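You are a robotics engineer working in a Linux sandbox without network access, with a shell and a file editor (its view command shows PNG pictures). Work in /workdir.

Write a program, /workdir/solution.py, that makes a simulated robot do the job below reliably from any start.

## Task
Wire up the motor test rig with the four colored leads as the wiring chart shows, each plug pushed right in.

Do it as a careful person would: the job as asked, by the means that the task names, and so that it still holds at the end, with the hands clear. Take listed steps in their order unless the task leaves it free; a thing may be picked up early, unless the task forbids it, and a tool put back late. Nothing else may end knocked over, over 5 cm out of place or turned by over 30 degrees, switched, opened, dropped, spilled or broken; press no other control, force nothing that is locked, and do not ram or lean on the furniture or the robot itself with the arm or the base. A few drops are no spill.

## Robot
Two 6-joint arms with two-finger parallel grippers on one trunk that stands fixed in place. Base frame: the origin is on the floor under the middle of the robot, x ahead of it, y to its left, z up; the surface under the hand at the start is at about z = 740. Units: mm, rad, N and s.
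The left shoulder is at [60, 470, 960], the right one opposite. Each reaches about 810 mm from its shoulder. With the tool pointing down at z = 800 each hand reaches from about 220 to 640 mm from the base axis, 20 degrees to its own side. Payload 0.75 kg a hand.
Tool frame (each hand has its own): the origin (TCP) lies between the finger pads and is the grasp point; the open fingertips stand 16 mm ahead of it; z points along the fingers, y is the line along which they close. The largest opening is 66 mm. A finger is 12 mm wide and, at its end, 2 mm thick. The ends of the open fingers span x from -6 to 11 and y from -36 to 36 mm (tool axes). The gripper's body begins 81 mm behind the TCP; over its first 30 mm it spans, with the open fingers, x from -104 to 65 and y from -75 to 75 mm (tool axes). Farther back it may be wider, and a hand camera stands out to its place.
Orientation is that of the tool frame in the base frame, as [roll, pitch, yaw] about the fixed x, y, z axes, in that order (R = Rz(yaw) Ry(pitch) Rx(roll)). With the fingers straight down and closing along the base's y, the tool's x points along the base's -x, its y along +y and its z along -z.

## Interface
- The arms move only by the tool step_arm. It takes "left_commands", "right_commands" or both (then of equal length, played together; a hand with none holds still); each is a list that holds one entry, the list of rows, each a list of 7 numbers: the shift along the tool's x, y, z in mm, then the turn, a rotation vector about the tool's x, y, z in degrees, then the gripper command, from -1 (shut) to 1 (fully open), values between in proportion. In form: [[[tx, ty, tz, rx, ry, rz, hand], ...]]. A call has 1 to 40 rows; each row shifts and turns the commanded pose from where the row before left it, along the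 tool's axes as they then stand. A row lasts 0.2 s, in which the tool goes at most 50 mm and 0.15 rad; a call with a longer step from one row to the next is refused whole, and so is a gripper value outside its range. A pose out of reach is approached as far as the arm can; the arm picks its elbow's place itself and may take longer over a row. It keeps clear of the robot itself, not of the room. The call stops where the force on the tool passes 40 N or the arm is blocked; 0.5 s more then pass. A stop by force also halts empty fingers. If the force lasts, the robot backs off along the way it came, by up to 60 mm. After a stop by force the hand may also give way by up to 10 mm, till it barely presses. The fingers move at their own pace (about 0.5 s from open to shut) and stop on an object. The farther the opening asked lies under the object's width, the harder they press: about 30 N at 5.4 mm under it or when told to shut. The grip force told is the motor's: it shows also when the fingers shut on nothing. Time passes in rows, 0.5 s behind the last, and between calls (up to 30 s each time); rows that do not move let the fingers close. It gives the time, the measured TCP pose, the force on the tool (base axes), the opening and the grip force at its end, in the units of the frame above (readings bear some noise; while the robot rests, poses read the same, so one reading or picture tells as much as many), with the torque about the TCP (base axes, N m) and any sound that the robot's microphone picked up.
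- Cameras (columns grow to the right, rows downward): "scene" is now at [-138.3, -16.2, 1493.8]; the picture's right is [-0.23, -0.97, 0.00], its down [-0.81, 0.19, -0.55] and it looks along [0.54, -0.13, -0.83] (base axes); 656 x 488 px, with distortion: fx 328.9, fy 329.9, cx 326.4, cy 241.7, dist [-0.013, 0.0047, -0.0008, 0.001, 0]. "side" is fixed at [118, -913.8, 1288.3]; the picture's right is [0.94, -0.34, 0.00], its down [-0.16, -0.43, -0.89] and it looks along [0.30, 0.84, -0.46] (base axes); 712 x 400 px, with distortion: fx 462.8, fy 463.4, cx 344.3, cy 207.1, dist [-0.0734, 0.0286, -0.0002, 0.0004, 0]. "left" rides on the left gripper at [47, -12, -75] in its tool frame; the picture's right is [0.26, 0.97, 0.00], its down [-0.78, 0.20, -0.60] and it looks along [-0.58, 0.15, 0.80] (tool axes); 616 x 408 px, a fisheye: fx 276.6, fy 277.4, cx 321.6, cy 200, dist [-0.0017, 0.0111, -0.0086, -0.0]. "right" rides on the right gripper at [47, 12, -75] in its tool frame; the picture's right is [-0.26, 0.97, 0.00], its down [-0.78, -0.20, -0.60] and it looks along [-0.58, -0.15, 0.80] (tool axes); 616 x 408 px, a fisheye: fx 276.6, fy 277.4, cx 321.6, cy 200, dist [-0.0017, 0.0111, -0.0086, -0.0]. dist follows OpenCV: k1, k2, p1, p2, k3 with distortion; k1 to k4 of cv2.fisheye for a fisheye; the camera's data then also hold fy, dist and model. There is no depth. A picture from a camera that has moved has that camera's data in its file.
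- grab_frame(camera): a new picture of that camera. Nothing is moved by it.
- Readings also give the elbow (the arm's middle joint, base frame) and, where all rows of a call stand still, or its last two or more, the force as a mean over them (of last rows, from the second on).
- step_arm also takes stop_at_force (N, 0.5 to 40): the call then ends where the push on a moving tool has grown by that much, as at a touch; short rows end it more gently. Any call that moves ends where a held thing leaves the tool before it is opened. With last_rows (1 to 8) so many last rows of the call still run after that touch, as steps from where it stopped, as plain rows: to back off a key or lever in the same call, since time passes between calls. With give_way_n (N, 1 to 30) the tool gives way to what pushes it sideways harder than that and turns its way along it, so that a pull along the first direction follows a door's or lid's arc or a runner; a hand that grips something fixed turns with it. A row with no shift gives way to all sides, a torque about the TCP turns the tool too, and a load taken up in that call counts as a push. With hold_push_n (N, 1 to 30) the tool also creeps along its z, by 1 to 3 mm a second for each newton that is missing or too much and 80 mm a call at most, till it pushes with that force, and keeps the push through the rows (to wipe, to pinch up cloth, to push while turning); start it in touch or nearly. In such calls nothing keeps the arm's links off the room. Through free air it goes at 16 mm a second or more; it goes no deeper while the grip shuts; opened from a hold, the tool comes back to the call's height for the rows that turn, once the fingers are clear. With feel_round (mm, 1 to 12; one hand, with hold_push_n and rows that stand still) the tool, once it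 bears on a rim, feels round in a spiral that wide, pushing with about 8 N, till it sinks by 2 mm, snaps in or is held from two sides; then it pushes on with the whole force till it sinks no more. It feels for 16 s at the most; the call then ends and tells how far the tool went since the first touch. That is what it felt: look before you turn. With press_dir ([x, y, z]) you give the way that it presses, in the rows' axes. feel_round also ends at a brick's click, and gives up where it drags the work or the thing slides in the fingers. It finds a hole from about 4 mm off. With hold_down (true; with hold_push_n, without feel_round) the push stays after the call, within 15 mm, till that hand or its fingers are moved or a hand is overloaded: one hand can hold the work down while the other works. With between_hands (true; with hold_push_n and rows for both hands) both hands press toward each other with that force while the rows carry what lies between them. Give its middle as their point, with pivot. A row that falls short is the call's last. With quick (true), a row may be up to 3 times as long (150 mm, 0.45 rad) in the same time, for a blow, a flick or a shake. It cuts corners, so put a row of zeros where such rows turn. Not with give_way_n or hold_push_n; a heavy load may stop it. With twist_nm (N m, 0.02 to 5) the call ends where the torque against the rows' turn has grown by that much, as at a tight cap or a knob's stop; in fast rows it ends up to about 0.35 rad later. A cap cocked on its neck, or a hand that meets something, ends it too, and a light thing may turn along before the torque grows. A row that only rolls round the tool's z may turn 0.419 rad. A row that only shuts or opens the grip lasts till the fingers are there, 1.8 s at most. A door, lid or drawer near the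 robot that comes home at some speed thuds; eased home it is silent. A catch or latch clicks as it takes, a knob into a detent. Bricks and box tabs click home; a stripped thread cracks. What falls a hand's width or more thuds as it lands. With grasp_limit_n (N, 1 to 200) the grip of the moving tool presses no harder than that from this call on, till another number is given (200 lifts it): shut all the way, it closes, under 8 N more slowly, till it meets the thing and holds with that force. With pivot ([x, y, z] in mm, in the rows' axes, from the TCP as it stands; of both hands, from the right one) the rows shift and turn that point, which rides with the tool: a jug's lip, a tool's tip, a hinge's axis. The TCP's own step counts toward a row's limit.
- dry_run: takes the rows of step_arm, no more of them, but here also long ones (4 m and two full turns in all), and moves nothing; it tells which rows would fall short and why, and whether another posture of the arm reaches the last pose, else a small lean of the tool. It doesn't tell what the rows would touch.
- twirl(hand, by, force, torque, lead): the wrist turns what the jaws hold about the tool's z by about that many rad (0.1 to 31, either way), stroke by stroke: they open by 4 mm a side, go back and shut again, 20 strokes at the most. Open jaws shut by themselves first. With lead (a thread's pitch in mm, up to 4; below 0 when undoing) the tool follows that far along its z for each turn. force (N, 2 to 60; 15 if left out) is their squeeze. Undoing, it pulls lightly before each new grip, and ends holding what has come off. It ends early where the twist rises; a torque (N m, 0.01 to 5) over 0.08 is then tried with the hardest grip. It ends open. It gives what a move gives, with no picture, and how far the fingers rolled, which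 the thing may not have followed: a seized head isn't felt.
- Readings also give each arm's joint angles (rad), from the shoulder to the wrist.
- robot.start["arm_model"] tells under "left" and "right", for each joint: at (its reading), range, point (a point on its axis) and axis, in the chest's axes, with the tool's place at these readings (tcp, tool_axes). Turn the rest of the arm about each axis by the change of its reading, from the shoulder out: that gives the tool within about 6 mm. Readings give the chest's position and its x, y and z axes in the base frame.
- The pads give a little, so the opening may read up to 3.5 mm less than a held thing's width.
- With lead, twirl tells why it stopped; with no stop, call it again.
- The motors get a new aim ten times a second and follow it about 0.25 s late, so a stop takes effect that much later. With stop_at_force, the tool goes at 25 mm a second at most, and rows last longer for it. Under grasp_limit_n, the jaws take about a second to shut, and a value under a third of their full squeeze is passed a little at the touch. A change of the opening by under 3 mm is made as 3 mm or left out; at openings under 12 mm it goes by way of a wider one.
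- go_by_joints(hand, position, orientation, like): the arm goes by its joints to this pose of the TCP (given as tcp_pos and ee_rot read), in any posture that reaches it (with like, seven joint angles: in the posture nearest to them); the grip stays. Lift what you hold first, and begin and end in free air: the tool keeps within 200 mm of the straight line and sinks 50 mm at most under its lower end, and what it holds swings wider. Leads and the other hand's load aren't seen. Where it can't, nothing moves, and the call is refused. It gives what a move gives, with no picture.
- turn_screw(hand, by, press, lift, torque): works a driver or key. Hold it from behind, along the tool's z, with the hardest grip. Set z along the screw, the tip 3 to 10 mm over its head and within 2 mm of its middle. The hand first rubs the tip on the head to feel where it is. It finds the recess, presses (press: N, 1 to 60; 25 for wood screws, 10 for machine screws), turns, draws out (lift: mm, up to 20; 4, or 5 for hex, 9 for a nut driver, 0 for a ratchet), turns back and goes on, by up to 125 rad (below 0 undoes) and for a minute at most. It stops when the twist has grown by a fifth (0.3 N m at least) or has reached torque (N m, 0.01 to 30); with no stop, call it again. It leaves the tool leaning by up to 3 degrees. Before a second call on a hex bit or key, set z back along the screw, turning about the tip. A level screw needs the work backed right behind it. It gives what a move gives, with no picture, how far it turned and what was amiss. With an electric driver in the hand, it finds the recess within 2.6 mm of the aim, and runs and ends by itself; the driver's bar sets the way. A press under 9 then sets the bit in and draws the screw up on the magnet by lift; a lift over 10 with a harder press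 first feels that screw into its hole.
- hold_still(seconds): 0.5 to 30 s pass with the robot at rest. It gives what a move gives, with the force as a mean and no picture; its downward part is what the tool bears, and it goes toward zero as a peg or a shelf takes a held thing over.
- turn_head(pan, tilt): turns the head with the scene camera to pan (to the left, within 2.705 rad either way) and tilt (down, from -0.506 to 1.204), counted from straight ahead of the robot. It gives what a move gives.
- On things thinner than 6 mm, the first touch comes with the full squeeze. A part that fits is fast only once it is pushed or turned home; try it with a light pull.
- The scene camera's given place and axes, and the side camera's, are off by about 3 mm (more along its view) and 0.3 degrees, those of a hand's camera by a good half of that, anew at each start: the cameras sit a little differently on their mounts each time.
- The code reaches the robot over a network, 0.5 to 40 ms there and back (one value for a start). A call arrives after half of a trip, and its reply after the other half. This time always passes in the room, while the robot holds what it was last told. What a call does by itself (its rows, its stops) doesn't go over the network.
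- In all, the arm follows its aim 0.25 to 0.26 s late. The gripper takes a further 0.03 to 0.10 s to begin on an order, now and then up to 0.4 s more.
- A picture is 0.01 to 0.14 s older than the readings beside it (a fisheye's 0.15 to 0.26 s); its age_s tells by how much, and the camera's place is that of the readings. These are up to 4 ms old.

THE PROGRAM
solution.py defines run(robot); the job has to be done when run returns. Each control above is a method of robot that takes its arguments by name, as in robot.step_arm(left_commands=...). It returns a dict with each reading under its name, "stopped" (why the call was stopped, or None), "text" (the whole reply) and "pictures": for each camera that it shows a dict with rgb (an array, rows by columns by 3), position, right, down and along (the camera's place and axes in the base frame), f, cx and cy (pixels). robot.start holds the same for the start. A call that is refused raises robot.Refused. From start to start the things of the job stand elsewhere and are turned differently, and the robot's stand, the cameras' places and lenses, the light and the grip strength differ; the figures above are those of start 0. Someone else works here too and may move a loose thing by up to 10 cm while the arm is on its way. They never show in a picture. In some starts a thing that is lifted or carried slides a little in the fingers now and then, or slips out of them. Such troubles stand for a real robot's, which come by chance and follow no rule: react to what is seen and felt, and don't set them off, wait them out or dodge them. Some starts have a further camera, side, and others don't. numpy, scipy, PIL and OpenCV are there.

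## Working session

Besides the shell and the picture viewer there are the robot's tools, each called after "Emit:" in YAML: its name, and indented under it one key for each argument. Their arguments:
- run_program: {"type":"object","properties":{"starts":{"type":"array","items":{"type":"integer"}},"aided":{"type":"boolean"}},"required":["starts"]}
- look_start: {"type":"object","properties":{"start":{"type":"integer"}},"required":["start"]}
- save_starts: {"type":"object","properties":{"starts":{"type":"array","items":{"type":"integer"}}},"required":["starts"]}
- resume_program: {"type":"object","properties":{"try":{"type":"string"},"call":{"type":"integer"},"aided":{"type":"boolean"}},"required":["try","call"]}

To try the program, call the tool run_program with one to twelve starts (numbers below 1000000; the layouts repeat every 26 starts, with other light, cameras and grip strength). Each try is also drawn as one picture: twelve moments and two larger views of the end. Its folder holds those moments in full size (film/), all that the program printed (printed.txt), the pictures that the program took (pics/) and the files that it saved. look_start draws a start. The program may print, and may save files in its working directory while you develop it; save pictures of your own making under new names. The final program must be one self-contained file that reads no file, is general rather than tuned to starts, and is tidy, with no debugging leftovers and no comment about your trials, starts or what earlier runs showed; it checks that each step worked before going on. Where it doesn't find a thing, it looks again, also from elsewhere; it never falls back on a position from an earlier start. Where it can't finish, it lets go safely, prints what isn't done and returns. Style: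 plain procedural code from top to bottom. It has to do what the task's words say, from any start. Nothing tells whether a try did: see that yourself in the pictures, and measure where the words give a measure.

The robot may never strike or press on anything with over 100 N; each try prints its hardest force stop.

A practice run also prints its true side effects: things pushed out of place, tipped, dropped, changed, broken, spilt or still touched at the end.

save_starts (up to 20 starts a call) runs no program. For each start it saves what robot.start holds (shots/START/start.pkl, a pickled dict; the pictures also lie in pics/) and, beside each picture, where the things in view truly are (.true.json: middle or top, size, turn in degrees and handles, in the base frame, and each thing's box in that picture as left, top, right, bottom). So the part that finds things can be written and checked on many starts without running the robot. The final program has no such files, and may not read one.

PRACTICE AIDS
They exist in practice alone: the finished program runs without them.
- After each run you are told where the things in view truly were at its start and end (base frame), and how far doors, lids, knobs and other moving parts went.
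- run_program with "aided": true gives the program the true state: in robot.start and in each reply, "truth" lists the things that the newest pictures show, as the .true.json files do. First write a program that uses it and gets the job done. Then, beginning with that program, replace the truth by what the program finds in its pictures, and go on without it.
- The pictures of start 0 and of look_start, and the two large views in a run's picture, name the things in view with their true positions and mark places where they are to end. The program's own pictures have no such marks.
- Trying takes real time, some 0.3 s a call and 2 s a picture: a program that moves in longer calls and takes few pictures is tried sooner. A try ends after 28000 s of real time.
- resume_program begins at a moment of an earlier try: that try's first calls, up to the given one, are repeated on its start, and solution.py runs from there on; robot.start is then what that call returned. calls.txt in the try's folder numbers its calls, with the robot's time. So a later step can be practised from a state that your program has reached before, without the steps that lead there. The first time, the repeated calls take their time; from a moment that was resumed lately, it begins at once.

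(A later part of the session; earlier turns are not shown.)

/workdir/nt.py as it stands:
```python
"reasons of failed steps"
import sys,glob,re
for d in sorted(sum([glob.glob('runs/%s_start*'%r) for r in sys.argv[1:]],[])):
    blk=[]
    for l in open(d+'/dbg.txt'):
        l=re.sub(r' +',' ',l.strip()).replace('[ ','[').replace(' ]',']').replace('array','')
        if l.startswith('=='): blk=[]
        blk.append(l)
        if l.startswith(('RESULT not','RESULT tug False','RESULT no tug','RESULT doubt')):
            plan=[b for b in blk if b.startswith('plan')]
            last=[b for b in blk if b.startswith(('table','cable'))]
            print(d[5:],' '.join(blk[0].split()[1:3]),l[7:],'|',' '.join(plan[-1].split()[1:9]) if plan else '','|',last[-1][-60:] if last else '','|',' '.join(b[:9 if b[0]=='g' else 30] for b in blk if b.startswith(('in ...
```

View /workdir/v/a.png

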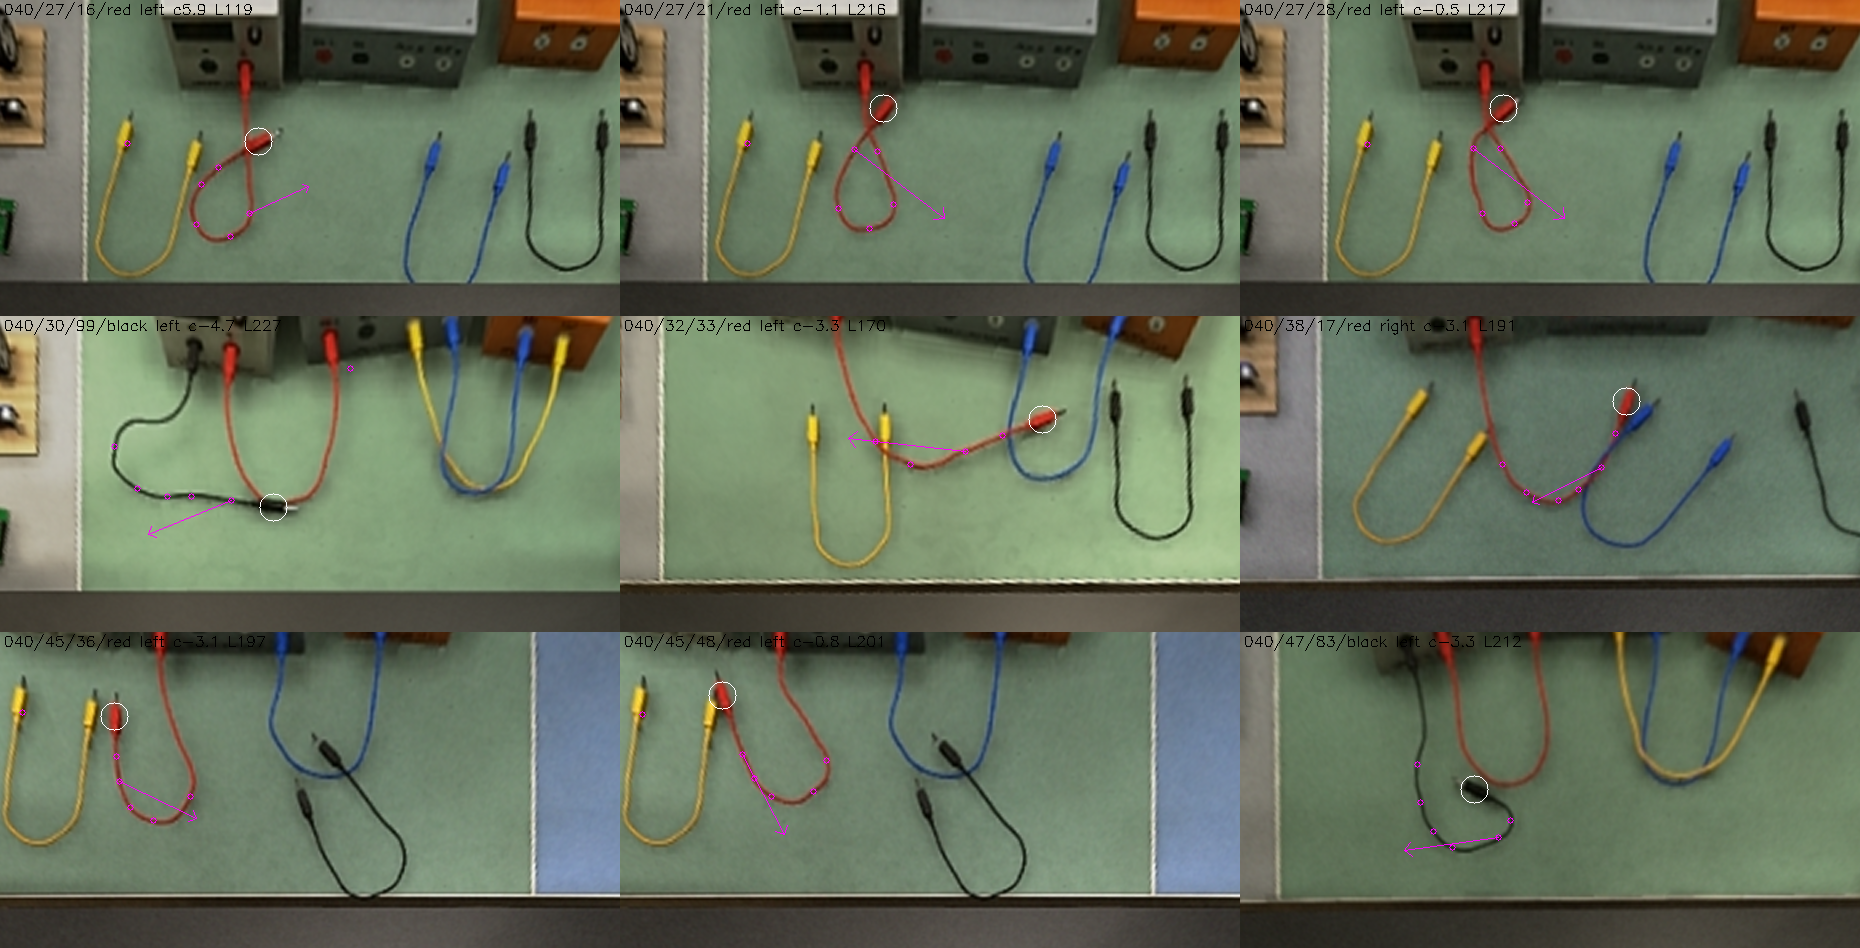

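Emit:
run_program:
  starts: [50,51,27,30,37,39,42,43,28,31,44,46]
  aided: true

```text
start 50: the program ran to its end; ended at 1279 s after 954 calls; force stops 0; side effects: none; picture: runs/041_start50/film.png
truly, at the start (base frame, mm): red lead middle [343.0, 164.0, 743.0]; red plug middle [460.0, 166.0, 745.0], turned -112.0 degrees; red plug middle [427.0, 83.0, 745.0], turned -112.0 degrees; black lead middle [282.0, -188.0, 743.0]; black plug middle [374.0, -115.0, 745.0], turned -74.0 degrees; black plug middle [398.0, -202.0, 745.0], turned -74.0 degrees; yellow lead middle [248.0, 268.0, 742.0]; yellow plug middle [354.0, 319.0, 745.0], turned -87.0 degrees; yellow plug middle [359.0, 229.0, 745.0], turned -87.0 degrees; blue lead middle [294.0, -9.0, 743.0]; blue plug middle [404.0, 33.0, 745.0], turned -92.0 degrees; blue plug middle [401.0, -57.0, 745.0], turned -92.0 degrees; bench supply middle [582.0, 240.0, 796.0], turned -85.0 degrees; motor stand middle [608.0, -134.0, 806.0], turned -86.0 degrees; speed controller middle [599.0, 52.0, 789.0], turned -90.0 degrees
truly, at the end (base frame, mm): red lead middle [395.0, 166.0, 762.0]; red plug middle [513.0, 211.0, 780.0], turned -84.0 degrees; red plug middle [486.0, 113.0, 780.0], turned -94.0 degrees; black lead middle [398.0, 167.0, 765.0]; black plug middle [509.0, 255.0, 780.0], turned -85.0 degrees; black plug middle [485.0, 69.0, 780.0], turned -94.0 degrees; yellow lead middle [435.0, -106.0, 771.0]; yellow plug middle [481.0, 13.0, 780.0], turned -94.0 degrees; yellow plug middle [560.0, -188.0, 780.0], turned -73.0 degrees; blue lead middle [412.0, -105.0, 761.0]; blue plug middle [477.0, -31.0, 780.0], turned -94.0 degrees; blue plug middle [548.0, -146.0, 780.0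], turned -72.0 degrees; rover controller middle [339.0, 553.0, 749.0], turned -98.0 degrees; red thumb nut middle [484.0, -558.0, 837.0], turned -90.0 degrees; distance sensor middle [468.0, 525.0, 763.0], turned -90.0 degrees; gear motor middle [338.0, 648.0, 751.0], turned -175.0 degrees
truly, parts that move: motor pinion turns from 0 (shut) to 360 (open) degrees: 0 at the start, 0 to 0 on the way, 0 at the end
All eight plugs are home.

start 51: the program ran to its end; ended at 926 s after 676 calls; force stops 0; side effects: none; picture: runs/041_start51/film.png
truly, at the start (base frame, mm): red lead middle [297.0, 74.0, 743.0]; red plug middle [383.0, 155.0, 745.0], turned -69.0 degrees; red plug middle [415.0, 71.0, 745.0], turned -69.0 degrees; black lead middle [305.0, -197.0, 743.0]; black plug middle [422.0, -204.0, 745.0], turned -116.0 degrees; black plug middle [383.0, -285.0, 745.0], turned -116.0 degrees; yellow lead middle [270.0, 231.0, 743.0]; yellow plug middle [371.0, 290.0, 745.0], turned -82.0 degrees; yellow plug middle [383.0, 201.0, 745.0], turned -82.0 degrees; blue lead middle [264.0, -79.0, 743.0]; blue plug middle [351.0, 0.0, 745.0], turned -71.0 degrees; blue plug middle [381.0, -85.0, 745.0], turned -71.0 degrees; motor stand middle [536.0, -211.0, 806.0], turned -92.0 degrees; speed controller middle [556.0, -10.0, 789.0], turned -85.0 degrees; bench supply middle [544.0, 206.0, 796.0], turned -74.0 degrees
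truly, at the end (base frame, mm): red lead middle [380.0, 105.0, 761.0]; red plug middle [480.0, 166.0, 780.0], turned -75.0 degrees; red plug middle [489.0, 70.0, 780.0], turned -91.0 degrees; black lead middle [379.0, 107.0, 764.0]; black plug middle [488.0, 26.0, 780.0], turned 89.0 degrees; black plug middle [469.0, 209.0, 780.0], turned 105.0 degrees; yellow lead middle [380.0, -132.0, 764.0]; yellow plug middle [487.0, -30.0, 780.0], turned 81.0 degrees; yellow plug middle [458.0, -233.0, 780.0], turned -91.0 degrees; blue lead middle [369.0, -123.0, 760.0]; blue plug middle [487.0, -74.0, 780.0], turned -91.0 degrees; blue plug middle [459.0, -189.0, 780.0], turned -91.0 degrees; rover controller middle [289.0, 503.0, 749.0], turned -98.0 degrees; distance sensor middle [418.0, 475.0, 763.0], turned -90.0 degrees; lithium cell middle [424.0, 532.0, 755.0], turned -90.0 degrees; gear motor middle [288.0, 598.0, 751.0], turned -175.0 degrees
truly, parts that move: motor pinion turns from 0 (shut) to 360 (open) degrees: 0 at the start, 0 to 0 on the way, 0 at the end
All eight plugs are home.

start 27: the program ran to its end; ended at 1223 s after 858 calls; force stops 0; side effects: none; picture: runs/041_start27/film.png
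truly, at the start (base frame, mm): red lead middle [283.0, -22.0, 743.0]; red plug middle [373.0, 52.0, 745.0], turned -73.0 degrees; red plug middle [399.0, -34.0, 745.0], turned -73.0 degrees; black lead middle [298.0, -318.0, 743.0]; black plug middle [406.0, -273.0, 745.0], turned -90.0 degrees; black plug middle [406.0, -363.0, 745.0], turned -90.0 degrees; yellow lead middle [287.0, 221.0, 743.0]; yellow plug middle [404.0, 234.0, 745.0], turned -106.0 degrees; yellow plug middle [379.0, 148.0, 745.0], turned -106.0 degrees; blue lead middle [262.0, -165.0, 743.0]; blue plug middle [379.0, -152.0, 745.0], turned -106.0 degrees; blue plug middle [354.0, -238.0, 745.0], turned -106.0 degrees; bench supply middle [520.0, 104.0, 796.0], turned -91.0 degrees; speed controller middle [534.0, -88.0, 789.0], turned -93.0 degrees; motor stand middle [555.0, -300.0, 806.0], turned -93.0 degrees; distance sensor middle [418.0, 375.0, 763.0], turned -90.0 degrees
truly, at the end (base frame, mm): red lead middle [387.0, 7.0, 765.0]; red plug middle [448.0, 83.0, 780.0], turned -91.0 degrees; red plug middle [512.0, -29.0, 780.0], turned -96.0 degrees; black lead middle [393.0, 25.0, 764.0]; black plug middle [508.0, -73.0, 780.0], turned 84.0 degrees; black plug middle [449.0, 127.0, 780.0], turned -91.0 degrees; yellow lead middle [395.0, -222.0, 765.0]; yellow plug middle [502.0, -129.0, 780.0], turned -96.0 degrees; yellow plug middle [480.0, -324.0, 780.0], turned -91.0 degrees; blue lead middle [384.0, -217.0, 760.0]; blue plug middle [497.0, -173.0, 780.0], turned -96.0 degrees; blue plug middle [480.0, -280.0, 780.0], turned -91.0 degrees; rover controller middle [289.0, 403.0, 749.0], turned -98.0 degrees; gear motor middle [288.0, 498.0, 751.0], turned -175.0 degrees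; distance sensor middle [418.0, 375.0, 763.0], turned -90.0 degrees; lithium cell middle [424.0, 432.0, 755.0], turned -90.0 degrees
All eight plugs are home.

start 30: the program ran to its end; ended at 1156 s after 850 calls; force stops 0; side effects: none; picture: runs/041_start30/film.png
truly, at the start (base frame, mm): red lead middle [292.0, 38.0, 743.0]; red plug middle [408.0, 57.0, 745.0], turned -104.0 degrees; red plug middle [387.0, -31.0, 745.0], turned -104.0 degrees; black lead middle [300.0, -411.0, 743.0]; black plug middle [377.0, -323.0, 745.0], turned -64.0 degrees; black plug middle [417.0, -404.0, 745.0], turned -64.0 degrees; yellow lead middle [247.0, 101.0, 744.0]; yellow plug middle [323.0, 189.0, 745.0], turned -63.0 degrees; yellow plug middle [364.0, 110.0, 746.0], turned -65.0 degrees; blue lead middle [325.0, -231.0, 743.0]; blue plug middle [403.0, -144.0, 745.0], turned -65.0 degrees; blue plug middle [442.0, -225.0, 745.0], turned -64.0 degrees; bench supply middle [550.0, 105.0, 796.0], turned -97.0 degrees; motor stand middle [568.0, -290.0, 806.0], turned -100.0 degrees; speed controller middle [560.0, -88.0, 789.0], turned -88.0 degrees; distance sensor middle [418.0, 375.0, 763.0], turned -90.0 degrees
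truly, at the end (base frame, mm): red lead middle [387.0, 23.0, 759.0]; red plug middle [477.0, 92.0, 780.0], turned -97.0 degrees; red plug middle [500.0, -34.0, 780.0], turned -84.0 degrees; black lead middle [404.0, 30.0, 766.0]; black plug middle [483.0, 135.0, 780.0], turned -97.0 degrees; black plug middle [505.0, -78.0, 780.0], turned -85.0 degrees; yellow lead middle [398.0, -208.0, 766.0]; yellow plug middle [490.0, -300.0, 780.0], turned -99.0 degrees; yellow plug middle [509.0, -134.0, 780.0], turned 96.0 degrees; blue lead middle [400.0, -212.0, 761.0]; blue plug middle [514.0, -178.0, 780.0], turned -84.0 degrees; blue plug middle [497.0, -256.0, 780.0], turned -100.0 degrees; rover controller middle [289.0, 403.0, 749.0], turned -98.0 degrees; gear motor middle [288.0, 498.0, 751.0], turned -175.0 degrees; distance sensor middle [418.0, 375.0, 763.0], turned -90.0 degrees; lithium cell middle [424.0, 432.0, 755.0], turned -90.0 degrees
All eight plugs are home.

start 37: the program ran to its end; ended at 930 s after 695 calls; force stops 0; side effects: none; picture: runs/041_start37/film.png
truly, at the start (base frame, mm): red lead middle [310.0, 31.0, 744.0]; red plug middle [408.0, 102.0, 745.0], turned -77.0 degrees; red plug middle [422.0, 15.0, 745.0], turned -75.0 degrees; black lead middle [264.0, -278.0, 743.0]; black plug middle [363.0, -215.0, 745.0], turned -80.0 degrees; black plug middle [379.0, -304.0, 745.0], turned -80.0 degrees; yellow lead middle [322.0, 274.0, 743.0]; yellow plug middle [432.0, 315.0, 745.0], turned -93.0 degrees; yellow plug middle [429.0, 225.0, 745.0], turned -92.0 degrees; blue lead middle [304.0, -58.0, 744.0]; blue plug middle [422.0, -50.0, 745.0], turned -107.0 degrees; blue plug middle [391.0, -135.0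, 745.0], turned -110.0 degrees; motor stand middle [559.0, -222.0, 806.0], turned -108.0 degrees; speed controller middle [565.0, -5.0, 789.0], turned -91.0 degrees; bench supply middle [562.0, 202.0, 796.0], turned -80.0 degrees
truly, at the end (base frame, mm): red lead middle [427.0, 68.0, 765.0]; red plug middle [492.0, 70.0, 780.0], turned -92.0 degrees; red plug middle [495.0, 168.0, 780.0], turned -80.0 degrees; black lead middle [391.0, 122.0, 764.0]; black plug middle [488.0, 212.0, 780.0], turned -80.0 degrees; black plug middle [490.0, 26.0, 780.0], turned -74.0 degrees; yellow lead middle [386.0, -115.0, 761.0]; yellow plug middle [488.0, -30.0, 780.0], turned -92.0 degrees; yellow plug middle [479.0, -221.0, 780.0], turned -107.0 degrees; blue lead middle [415.0, -70.0, 762.0]; blue plug middle [486.0, -74.0, 780.0], turned -92.0 degrees; blue plug middle [492.0, -179.0, 780.0], turned -108.0 degrees; rover controller middle [289.0, 503.0, 749.0], turned -98.0 degrees; distance sensor middle [418.0, 475.0, 763.0], turned -90.0 degrees; red thumb nut middle [434.0, -608.0, 837.0], turned -90.0 degrees; lithium cell middle [424.0, 532.0, 755.0], turned -90.0 degrees
truly, parts that move: motor pinion turns from 0 (shut) to 360 (open) degrees: 0 at the start, 0 to 0 on the way, 0 at the end
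All eight plugs are home.

start 39: the program ran to its end; ended at 1142 s after 845 calls; force stops 0; side effects: none; picture: runs/041_start39/film.png
truly, at the start (base frame, mm): red lead middle [242.0, -18.0, 744.0]; red plug middle [329.0, 53.0, 745.0], turned -70.0 degrees; red plug middle [359.0, -12.0, 745.0], turned -67.0 degrees; black lead middle [262.0, -164.0, 743.0]; black plug middle [370.0, -119.0, 745.0], turned -90.0 degrees; black plug middle [370.0, -209.0, 745.0], turned -90.0 degrees; yellow lead middle [293.0, 205.0, 743.0]; yellow plug middle [403.0, 247.0, 745.0], turned -92.0 degrees; yellow plug middle [400.0, 157.0, 745.0], turned -92.0 degrees; blue lead middle [278.0, -24.0, 743.0]; blue plug middle [394.0, 8.0, 745.0], turned -97.0 degrees; blue plug middle [376.0, -84.0, 745.0], turned -96.0 degrees; bench supply middle [526.0, 162.0, 796.0], turned -85.0 degrees; speed controller middle [536.0, -42.0, 789.0], turned -83.0 degrees; distance sensor middle [418.0, 425.0, 763.0], turned -90.0 degrees; motor stand middle [548.0, -251.0, 806.0], turned -108.0 degrees
truly, at the end (base frame, mm): red lead middle [350.0, 72.0, 760.0]; red plug middle [457.0, 137.0, 780.0], turned -86.0 degrees; red plug middle [451.0, 20.0, 780.0], turned -83.0 degrees; black lead middle [360.0, 75.0, 765.0]; black plug middle [454.0, 181.0, 780.0], turned -86.0 degrees; black plug middle [457.0, -24.0, 780.0], turned -83.0 degrees; yellow lead middle [367.0, -169.0, 762.0]; yellow plug middle [471.0, -259.0, 780.0], turned 76.0 degrees; yellow plug middle [462.0, -79.0, 780.0], turned 97.0 degrees; blue lead middle [376.0, -184.0, 759.0]; blue plug middle [469.0, -123.0, 780.0], turned -83.0 degrees; blue plug middle [480.0, -216.0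, 780.0], turned -104.0 degrees; rover controller middle [289.0, 453.0, 749.0], turned -98.0 degrees; distance sensor middle [418.0, 425.0, 763.0], turned -90.0 degrees; gear motor middle [288.0, 548.0, 751.0], turned -175.0 degrees; lithium cell middle [424.0, 482.0, 755.0], turned -90.0 degrees
truly, parts that move: motor pinion turns from 0 (shut) to 360 (open) degrees: 0 at the start, 0 to 0 on the way, 0 at the end
All eight plugs are home.

start 42: the program ran to its end; ended at 932 s after 706 calls; force stops 0; side effects: none; picture: runs/041_start42/film.png
truly, at the start (base frame, mm): red lead middle [352.0, 105.0, 743.0]; red plug middle [469.0, 120.0, 745.0], turned -105.0 degrees; red plug middle [445.0, 33.0, 745.0], turned -105.0 degrees; black lead middle [318.0, -153.0, 743.0]; black plug middle [407.0, -77.0, 745.0], turned -72.0 degrees; black plug middle [435.0, -162.0, 745.0], turned -72.0 degrees; yellow lead middle [314.0, 225.0, 743.0]; yellow plug middle [396.0, 309.0, 745.0], turned -67.0 degrees; yellow plug middle [431.0, 226.0, 745.0], turned -67.0 degrees; blue lead middle [340.0, -92.0, 744.0]; blue plug middle [442.0, -34.0, 745.0], turned -83.0 degrees; blue plug middle [453.0, -124.0, 745.0], turned -83.0 degrees; motor stand middle [617.0, -223.0, 806.0], turned -108.0 degrees; speed controller middle [588.0, -3.0, 789.0], turned -92.0 degrees
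truly, at the end (base frame, mm): red lead middle [422.0, 131.0, 761.0]; red plug middle [539.0, 188.0, 780.0], turned -80.0 degrees; red plug middle [514.0, 72.0, 780.0], turned -92.0 degrees; black lead middle [426.0, 131.0, 766.0]; black plug middle [513.0, 28.0, 780.0], turned 88.0 degrees; black plug middle [531.0, 231.0, 780.0], turned 100.0 degrees; yellow lead middle [426.0, -123.0, 766.0]; yellow plug middle [537.0, -222.0, 780.0], turned 73.0 degrees; yellow plug middle [510.0, -29.0, 780.0], turned 89.0 degrees; blue lead middle [427.0, -125.0, 761.0]; blue plug middle [509.0, -72.0, 780.0], turned -92.0 degrees; blue plug middle [550.0, -180.0, 780.0], turned -107.0 degrees; rover controller middle [339.0, 503.0, 749.0], turned -98.0 degrees; distance sensor middle [468.0, 475.0, 763.0], turned -90.0 degrees; gear motor middle [338.0, 598.0, 751.0], turned -175.0 degrees; lithium cell middle [474.0, 532.0, 755.0], turned -90.0 degrees
truly, parts that move: motor pinion turns from 0 (shut) to 360 (open) degrees: 0 at the start, 0 to 0 on the way, 0 at the end
All eight plugs are home.

start 43: the program ran to its end; ended at 1034 s after 746 calls; force stops 0; side effects: none; picture: runs/041_start43/film.png
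truly, at the start (base frame, mm): red lead middle [309.0, 68.0, 743.0]; red plug middle [427.0, 63.0, 745.0], turned -115.0 degrees; red plug middle [388.0, -19.0, 745.0], turned -115.0 degrees; black lead middle [313.0, -182.0, 744.0]; black plug middle [427.0, -118.0, 745.0], turned -75.0 degrees; black plug middle [412.0, -221.0, 745.0], turned -81.0 degrees; yellow lead middle [281.0, 186.0, 743.0]; yellow plug middle [365.0, 268.0, 745.0], turned -68.0 degrees; yellow plug middle [399.0, 185.0, 745.0], turned -68.0 degrees; blue lead middle [346.0, -102.0, 743.0]; blue plug middle [460.0, -86.0, 745.0], turned -102.0 degrees; blue plug middle [441.0, -174.0, 745.0], turned -106.0 degrees; motor stand middle [557.0, -250.0, 806.0], turned -91.0 degrees; bench supply middle [566.0, 141.0, 796.0], turned -88.0 degrees; speed controller middle [577.0, -57.0, 789.0], turned -89.0 degrees; red thumb nut middle [434.0, -658.0, 837.0], turned -90.0 degrees
truly, at the end (base frame, mm): red lead middle [394.0, 67.0, 761.0]; red plug middle [496.0, 121.0, 780.0], turned -90.0 degrees; red plug middle [503.0, 17.0, 780.0], turned -91.0 degrees; black lead middle [401.0, 69.0, 767.0]; black plug middle [502.0, -27.0, 780.0], turned 89.0 degrees; black plug middle [496.0, 165.0, 780.0], turned 90.0 degrees; yellow lead middle [394.0, -178.0, 767.0]; yellow plug middle [502.0, -83.0, 780.0], turned -96.0 degrees; yellow plug middle [480.0, -271.0, 780.0], turned -91.0 degrees; blue lead middle [391.0, -153.0, 760.0]; blue plug middle [501.0, -127.0, 780.0], turned -91.0 degrees; blue plug middle [479.0, -227.0, 780.0], turned -91.0 degrees; rover controller middle [289.0, 453.0, 749.0], turned -98.0 degrees; distance sensor middle [418.0, 425.0, 763.0], turned -90.0 degrees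; gear motor middle [288.0, 548.0, 751.0], turned -175.0 degrees; lithium cell middle [424.0, 482.0, 755.0], turned -90.0 degrees
truly, parts that move: motor pinion turns from 0 (shut) to 360 (open) degrees: 0 at the start, 0 to 0 on the way, 0 at the end
All eight plugs are home.

start 28: the program ran to its end; ended at 967 s after 710 calls; force stops 0; side effects: none; picture: runs/041_start28/film.png
truly, at the start (base frame, mm): red lead middle [267.0, 127.0, 743.0]; red plug middle [383.0, 112.0, 745.0], turned -120.0 degrees; red plug middle [338.0, 34.0, 745.0], turned -120.0 degrees; black lead middle [359.0, -347.0, 743.0]; black plug middle [430.0, -253.0, 745.0], turned -59.0 degrees; black plug middle [476.0, -331.0, 745.0], turned -59.0 degrees; yellow lead middle [304.0, 310.0, 743.0]; yellow plug middle [420.0, 297.0, 745.0], turned -119.0 degrees; yellow plug middle [377.0, 219.0, 745.0], turned -119.0 degrees; blue lead middle [314.0, -152.0, 743.0]; blue plug middle [401.0, -72.0, 745.0], turned -70.0 degrees; blue plug middle [431.0, -157.0, 745.0], turned -70.0 degrees; speed controller middle [532.0, -7.0, 789.0], turned -91.0 degrees; motor stand middle [568.0, -216.0, 806.0], turned -103.0 degrees; bench supply middle [569.0, 204.0, 796.0], turned -67.0 degrees
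truly, at the end (base frame, mm): red lead middle [387.0, 128.0, 760.0]; red plug middle [510.0, 158.0, 780.0], turned -68.0 degrees; red plug middle [456.0, 66.0, 780.0], turned -91.0 degrees; black lead middle [377.0, 115.0, 764.0]; black plug middle [494.0, 199.0, 780.0], turned -68.0 degrees; black plug middle [455.0, 22.0, 780.0], turned -115.0 degrees; yellow lead middle [377.0, -133.0, 763.0]; yellow plug middle [488.0, -223.0, 780.0], turned 78.0 degrees; yellow plug middle [455.0, -34.0, 780.0], turned 88.0 degrees; blue lead middle [371.0, -132.0, 766.0]; blue plug middle [454.0, -78.0, 780.0], turned -91.0 degrees; blue plug middle [497.0, -180.0, 780.0], turned -102.0 degrees; rover controller middle [289.0, 503.0, 749.0], turned -98.0 degrees; distance sensor middle [418.0, 475.0, 763.0], turned -90.0 degrees; red thumb nut middle [434.0, -608.0, 837.0], turned -90.0 degrees; lithium cell middle [424.0, 532.0, 755.0], turned -90.0 degrees
truly, parts that move: motor pinion turns from 0 (shut) to 360 (open) degrees: 0 at the start, 0 to 0 on the way, 0 at the end
All eight plugs are home.

start 31: the program ran to its end; ended at 944 s after 684 calls; force stops 0; side effects: none; picture: runs/041_start31/film.png
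truly, at the start (base frame, mm): red lead middle [250.0, 49.0, 743.0]; red plug middle [356.0, 100.0, 745.0], turned -87.0 degrees; red plug middle [361.0, 10.0, 745.0], turned -87.0 degrees; black lead middle [267.0, -264.0, 743.0]; black plug middle [335.0, -169.0, 745.0], turned -59.0 degrees; black plug middle [383.0, -245.0, 745.0], turned -58.0 degrees; yellow lead middle [257.0, 212.0, 743.0]; yellow plug middle [357.0, 274.0, 745.0], turned -81.0 degrees; yellow plug middle [371.0, 185.0, 745.0], turned -81.0 degrees; blue lead middle [295.0, -176.0, 744.0]; blue plug middle [379.0, -94.0, 745.0], turned -68.0 degrees; blue plug middle [412.0, -178.0, 745.0], turned -68.0 degrees; speed controller middle [525.0, -15.0, 789.0], turned -97.0 degrees; motor stand middle [557.0, -219.0, 806.0], turned -104.0 degrees; bench supply middle [530.0, 197.0, 796.0], turned -95.0 degrees
truly, at the end (base frame, mm): red lead middle [353.0, 132.0, 762.0]; red plug middle [457.0, 181.0, 780.0], turned -95.0 degrees; red plug middle [458.0, 63.0, 780.0], turned -96.0 degrees; black lead middle [362.0, 132.0, 768.0]; black plug middle [453.0, 20.0, 780.0], turned 84.0 degrees; black plug middle [461.0, 225.0, 780.0], turned 85.0 degrees; yellow lead middle [367.0, -129.0, 764.0]; yellow plug middle [479.0, -224.0, 780.0], turned 76.0 degrees; yellow plug middle [447.0, -36.0, 780.0], turned 83.0 degrees; blue lead middle [363.0, -130.0, 760.0]; blue plug middle [442.0, -80.0, 780.0], turned -96.0 degrees; blue plug middle [489.0, -181.0, 780.0], turned -103.0 degrees; rover controller middle [289.0, 503.0, 749.0], turned -98.0 degrees; distance sensor middle [418.0, 475.0, 763.0], turned -90.0 degrees; lithium cell middle [424.0, 532.0, 755.0], turned -90.0 degrees;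 gear motor middle [288.0, 598.0, 751.0], turned -175.0 degrees
truly, parts that move: motor pinion turns from 0 (shut) to 360 (open) degrees: 0 at the start, 0 to 0 on the way, 0 at the end
All eight plugs are home.

start 44: the program ran to its end; ended at 908 s after 661 calls; force stops 0; side effects: none; picture: runs/041_start44/film.png
truly, at the start (base frame, mm): red lead middle [272.0, 151.0, 744.0]; red plug middle [385.0, 168.0, 745.0], turned -102.0 degrees; red plug middle [372.0, 96.0, 745.0], turned -99.0 degrees; black lead middle [308.0, -201.0, 743.0]; black plug middle [408.0, -139.0, 745.0], turned -81.0 degrees; black plug middle [422.0, -228.0, 745.0], turned -81.0 degrees; yellow lead middle [313.0, 167.0, 743.0]; yellow plug middle [412.0, 229.0, 745.0], turned -82.0 degrees; yellow plug middle [427.0, 140.0, 745.0], turned -81.0 degrees; blue lead middle [307.0, -7.0, 743.0]; blue plug middle [424.0, 7.0, 745.0], turned -106.0 degrees; blue plug middle [399.0, -80.0, 745.0], turned -106.0 degrees; motor stand middle [554.0, -155.0, 806.0], turned -94.0 degrees; speed controller middle [559.0, 54.0, 789.0], turned -83.0 degrees; bench supply middle [557.0, 284.0, 796.0], turned -56.0 degrees; distance sensor middle [418.0, 525.0, 763.0], turned -90.0 degrees
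truly, at the end (base frame, mm): red lead middle [399.0, 128.0, 760.0]; red plug middle [509.0, 225.0, 780.0], turned -56.0 degrees; red plug middle [472.0, 112.0, 780.0], turned -81.0 degrees; black lead middle [389.0, 151.0, 761.0]; black plug middle [479.0, 68.0, 780.0], turned 99.0 degrees; black plug middle [485.0, 262.0, 780.0], turned 124.0 degrees; yellow lead middle [384.0, -86.0, 764.0]; yellow plug middle [488.0, 13.0, 780.0], turned -81.0 degrees; yellow plug middle [477.0, -170.0, 780.0], turned -95.0 degrees; blue lead middle [383.0, -74.0, 760.0]; blue plug middle [495.0, -30.0, 780.0], turned -81.0 degrees; blue plug middle [480.0, -126.0, 780.0], turned -95.0 degrees; red thumb nut middle [434.0, -558.0, 837.0], turned -90.0 degrees; distance sensor middle [418.0, 525.0, 763.0], turned -90.0 degrees; rover controller middle [289.0, 553.0, 749.0], turned -98.0 degrees; motor pinion middle [434.0, -588.0, 781.0], turned to 0.0 degrees (shut 0.0, open 360.0)
truly, parts that move: motor pinion turns from 0 (shut) to 360 (open) degrees: 0 at the start, 0 to 0 on the way, 0 at the end
All eight plugs are home.

start 46: the program ran to its end; ended at 949 s after 680 calls; force stops 0; side effects: none; picture: runs/041_start46/film.png
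truly, at the start (base frame, mm): red lead middle [247.0, 17.0, 744.0]; red plug middle [364.0, 12.0, 745.0], turned -116.0 degrees; red plug middle [326.0, -70.0, 746.0], turned -115.0 degrees; black lead middle [252.0, -218.0, 743.0]; black plug middle [368.0, -200.0, 745.0], turned -104.0 degrees; black plug middle [347.0, -287.0, 745.0], turned -104.0 degrees; yellow lead middle [301.0, 190.0, 743.0]; yellow plug middle [403.0, 248.0, 745.0], turned -83.0 degrees; yellow plug middle [414.0, 159.0, 745.0], turned -83.0 degrees; blue lead middle [285.0, -77.0, 743.0]; blue plug middle [401.0, -54.0, 745.0], turned -101.0 degrees; blue plug middle [383.0, -143.0, 745.0], turned -101.0 degrees; motor stand middle [555.0, -202.0, 806.0], turned -89.0 degrees; bench supply middle [562.0, 213.0, 796.0], turned -84.0 degrees; speed controller middle [552.0, 8.0, 789.0], turned -91.0 degrees; distance sensor middle [418.0, 475.0, 763.0], turned -90.0 degrees
truly, at the end (base frame, mm): red lead middle [386.0, 128.0, 775.0]; red plug middle [493.0, 186.0, 780.0], turned -85.0 degrees; red plug middle [479.0, 82.0, 780.0], turned -75.0 degrees; black lead middle [383.0, 129.0, 775.0]; black plug middle [478.0, 38.0, 780.0], turned 89.0 degrees; black plug middle [489.0, 230.0, 780.0], turned 95.0 degrees; yellow lead middle [386.0, -129.0, 767.0]; yellow plug middle [481.0, -231.0, 780.0], turned 93.0 degrees; yellow plug middle [476.0, -18.0, 780.0], turned 89.0 degrees; blue lead middle [374.0, -122.0, 761.0]; blue plug middle [475.0, -62.0, 780.0], turned -91.0 degrees; blue plug middle [478.0, -187.0, 780.0], turned -87.0 degrees; rover controller middle [289.0, 503.0, 749.0], turned -98.0 degrees; distance sensor middle [418.0, 475.0, 763.0], turned -90.0 degrees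; lithium cell middle [424.0, 532.0, 755.0], turned -90.0 degrees; gear motor middle [288.0, 598.0, 751.0], turned -175.0 degrees
truly, parts that move: motor pinion turns from 0 (shut) to 360 (open) degrees: 0 at the start, 0 to 0 on the way, 0 at the end
All eight plugs are home.
```

```bash
cd /workdir && cp -r src src_041 && python nt.py 041 | cut -c1-200; for s in 50 27 30 39 43; do echo "--- $s"; grep -E '^(RESULT|==| box|   hold|   square)' runs/041_start$s/dbg.txt | cut -c1-70 | awk '{printf "%s | ", $0} END {print ""}' | sed -e 's/\[(array([^|]*//g' -e 's/RESULT //g' -e 's/  */ /g'; done
```

```text
041_start27 black 501 not taken | right [346. -156. 745.5] -60 tilt 0.45 False |  p0.03', '[358.5 -164.1 745.1] -61 m2.58 s0.67 r-0.6 p0.01'] | in the way 26
041_start27 black 602 not in True | right [376. -134. 745.5] -60 tilt 0.45 False | 6 p0.03', '[382.9 -133.2 747.1] -66 m2.59 s0.70 r0.0 p0.26'] | grip 9.9 
041_start30 yellow 394 not taken | right [364. 112. 745.5] 20 tilt 0.55 False | 0.6 p0.04', '[340.2 112.3 756.9] 17 m2.46 s0.82 r0.0 p0.19'] | in the way 14
041_start30 black 844 not taken | left [314. 54. 745.5] -80 tilt 0.25 False | 0.0 p0.17', '[314.6 52.8 736.9] -83 m2.30 s0.69 r0.6 p0.05'] | in the way 30
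041_start30 black 861 not taken | left [314. 52. 745.5] -80 tilt 0.25 False | 0.6 p0.30', '[314.3 55.6 742.5] -82 m2.14 s0.60 r0.0 p0.26'] | in the way 14
041_start31 black 401 not taken | right [330. -168. 745.5] 30 tilt 0.12 False | .6 p0.03', '[328.8 -166.4 746.3] 31 m2.50 s0.80 r0.0 p0.29'] | in the way 22
041_start39 red 98 not taken | left [372. -12. 745.5] -40 tilt 0.45 False | .0 p0.24', '[383.5 -13.2 733.1] -39 m2.62 s0.71 r0.6 p0.25'] | in the way 44
041_start39 red 118 not taken | left [372. -12. 745.5] -40 tilt 0.45 False | .0 p0.26', '[383.4 -13.3 734.2] -39 m2.74 s0.85 r0.6 p0.23'] | in the way 27
041_start39 black 406 not taken | left [278. -6. 745.5] -80 tilt 0.35 False | .6 p-0.01', '[280.2 -4.1 744.1] -78 m2.58 s0.71 r0.0 p0.25'] | in the way 49
041_start39 black 425 not taken | left [278. -6. 745.5] -80 tilt 0.35 False | 0.0 p0.26', '[280.8 -3.1 741.5] -77 m2.61 s0.70 r0.6 p0.01'] | in the way 53
041_start39 black 482 not taken | left [344. -68. 745.5] -100 tilt 0.45 False | 6 p0.06', '[345.1 -74.8 735.1] -87 m2.37 s0.41 r0.0 p-0.00'] | in the way 75
041_start39 black 502 not taken | left [344. -70. 745.5] -100 tilt 0.45 False | .0 p-0.00', '[347. -81.2 733.7] -86 m2.31 s0.51 r0.6 p0.28'] | in the way 70
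041_start46 black 643 not taken | right [352. -188. 745.5] -10 tilt 0.25 False | table black [] | 
041_start50 yellow 678 doubt M2 | right [316. -76. 745.5] -50 tilt 0.45 False | .6 p0.06', '[328.3 -84.3 754.2] -57 m2.76 s0.78 r0.0 p0.26'] | grip 9.8  ! right 839 ['stopped in row 4
041_start50 yellow 856 not taken | right [320. 28. 745.5] 120 tilt 0.62 False | 0.0 p0.29', '[313.2 30.2 731.7] 111 m2.20 s0.44 r0.6 p0.26'] | grip 4.9 
041_start50 yellow 1003 not taken | right [504. -138. 745.5] -10 tilt 0.55 False | 6 p-0.00', '[511.6 -141.5 753.] -18 m2.79 s0.83 r0.0 p0.23'] | in the way 59
041_start50 yellow 1019 not taken | right [504. -138. 745.5] -10 tilt 0.55 False |  p0.26', '[509.2 -141.4 752.3] -18 m2.69 s0.69 r-0.6 p0.01'] | in the way 69
041_start50 yellow 1034 tug False | right [460. -124. 745.5] -20 tilt 0.4 False | 61. -125. 745.5] -20 s0.95', '[491. -133. 745.5] -10 s0.46'] | grip 0.0 
041_start50 yellow 1063 tug False | right [438. -112. 745.5] -20 tilt 0.25 False | 35. -114. 745.5] -10 s0.90', '[465. -122. 745.5] -20 s0.46'] | grip 2.4  ! right 1091 ['stopped in row 
041_start51 black 531 not taken | left [286. 104. 745.5] -80 tilt 0.35 False | .6 p0.01', '[292.2 105.9 748.9] -66 m2.65 s0.71 r0.6 p0.01'] | in the way 15
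--- 50
 box supply [520.9 235.3 740. ] 5 0.9 | box controller [531.4 52.5 740. ] 0 0.92 | box motor [ 539.5 -138.4 740. ] 4 0.98 | == red 6 | in + | == red 98 | hold 3.3 35 [-0.9 -0.9 8.4] [ 1.4 0.2 28.3] 0.9 | in IN+ | box controller [531.4 52.7 740. ] 0 0.87 | == blue 202 | in M1 | box motor [ 539.8 -138.3 740. ] 4 0.95 | == blue 295 | hold 1.6 67 [ 1.2 -0.4 3.6] [ 4. -2.4 26.6] 0.55 | in OUT B | == black 398 | relay | == black 445 | in - | == black 531 | in IN- | == yellow 632 | relay | == yellow 678 | doubt M2 | box motor [ 553.9 -153.1 740. ] 12 0.88 | == inspect ('motor', 'M2') 848 | == yellow 856 | not taken | == yellow 888 | hold 2.3 47 [ 2.6 -1.8 4.8] [ 6. -2.5 30.1] 0.55 | in OUT A | == yellow 1003 | not taken | == yellow 1019 | not taken | == yellow 1034 | tug False | == yellow 1063 | tug False | box controller [492.7 40.4 740. ] -4 0.8 | == yellow 1103 | no approach | == yellow 1109 | no approach | == yellow 1111 | tug True | == yellow 1146 | in M2 | == final 1244 | 
--- 27
 box supply [453.1 99.8 740. ] -1 0.92 | box controller [461.3 -88.8 740. ] -3 0.95 | box motor [ 480.5 -299.7 740. ] -3 0.96 | == red 6 | relay | == red 61 | in + | == red 144 | hold 1.1 65 [1.1 0. 1. ] [ 2.7 1.8 26.9] 0.3 | in IN+ | == blue 255 | hold 4.3 55 [ 1.3 -0.7 3.7] [ 3.9 -3.4 28.8] 0.75 | in OUT B | == blue 366 | in M1 | == black 451 | relay | == black 501 | not taken | == black 518 | in - | == black 602 | not in True | box controller [485.6 -96.8 740. ] -6 0.85 | == black 799 | in IN- | == yellow 959 | relay | == yellow 1003 | in M2 | == yellow 1100 | in OUT A | == final 1190 | 
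--- 30
 box supply [494.9 114.2 740. ] -7 0.93 | box controller [498.6 -89.9 740. ] 2 0.93 | box motor [ 506.2 -278.3 740. ] -10 1.0 | == blue 6 | in M1 | == blue 96 | hold 3.4 50 [ 1. -1.5 -0.3] [-2. 2.6 24.1] 0.55 | in OUT B | == red 202 | in + | == red 292 | hold 0.8 71 [2.1 0.6 3.7] [ 6. 3.2 25.8] 0.55 | in IN+ | == yellow 394 | not taken | == yellow 412 | relay | == yellow 453 | in M2 | == yellow 552 | in OUT A | == black 677 | relay | == black 722 | in - | == black 809 | tug True | == black 844 | not taken | == black 861 | not taken | == black 878 | tug True | == black 913 | relay | == black 957 | in IN- | == final 1124 | 
--- 39
 box supply [470.9 161.7 740. ] 6 0.89 | box controller [475.5 -46.7 740. ] 7 0.96 | box motor [ 489.4 -228.9 740. ] -18 1.0 | == red 6 | in + | == red 98 | not taken | == red 118 | not taken | == red 138 | tug True | == red 174 | hold 2.0 60 [-1.6 2.1 -5.3] [ 9. 4.7 28.6] 0.75 | in IN+ | == black 283 | relay | == black 326 | in - | == black 406 | not taken | == black 425 | not taken | == black 444 | tug True | == black 482 | not taken | == black 502 | not taken | == black 522 | tug True | == black 559 | hold 2.0 55 [-0.3 2. -5.4] [ 7.1 3.4 26. ] 0.75 | in IN- | == blue 674 | in M1 | == blue 758 | hold 1.9 74 [ 1.3 -0.3 -4.1] [-2. 2.5 25.2] 0.55 | in OUT B | == yellow 868 | relay | == yellow 913 | in M2 | == yellow 1006 | hold 3.1 61 [-0. -1.4 0.4] [ 1.5 -0.7 23.7] 0.9 | in OUT A | == final 1104 | 
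--- 43
 box supply [502.2 143. 740. ] 2 0.9 | box controller [508.4 -52.7 740. ] 1 0.91 | box motor [ 488.9 -243.1 740. ] -1 0.96 | == red 6 | in + | == red 102 | hold 1.9 61 [ 3. 1.5 -0.5] [-1. -0.7 26.2] 0.55 | in IN+ | == blue 222 | in M1 | box motor [ 489.1 -242.8 740. ] -1 0.92 | == blue 308 | hold 3.2 58 [ 2.4 -2.4 3. ] [-8.9 8. 22.1] 0.75 | in OUT B | == black 426 | tug True | == black 467 | relay | == black 510 | in - | box supply [503.5 146.9 740. ] 0 0.81 | == black 595 | tug True | == black 628 | hold 2.9 48 [2. 0.9 1. ] [-4.4 -3.4 22. ] 0.55 | in IN- | == yellow 748 | relay | == yellow 790 | in M2 | == yellow 877 | square 0.33 9.9 [0.2 0.3 0.4] [0.5 0.2 1.9] | hold 3.9 38 [ 2.1 -0.7 3. ] [-3.7 3.1 26.1] 0.75 | in OUT A | == final 999 | 
```

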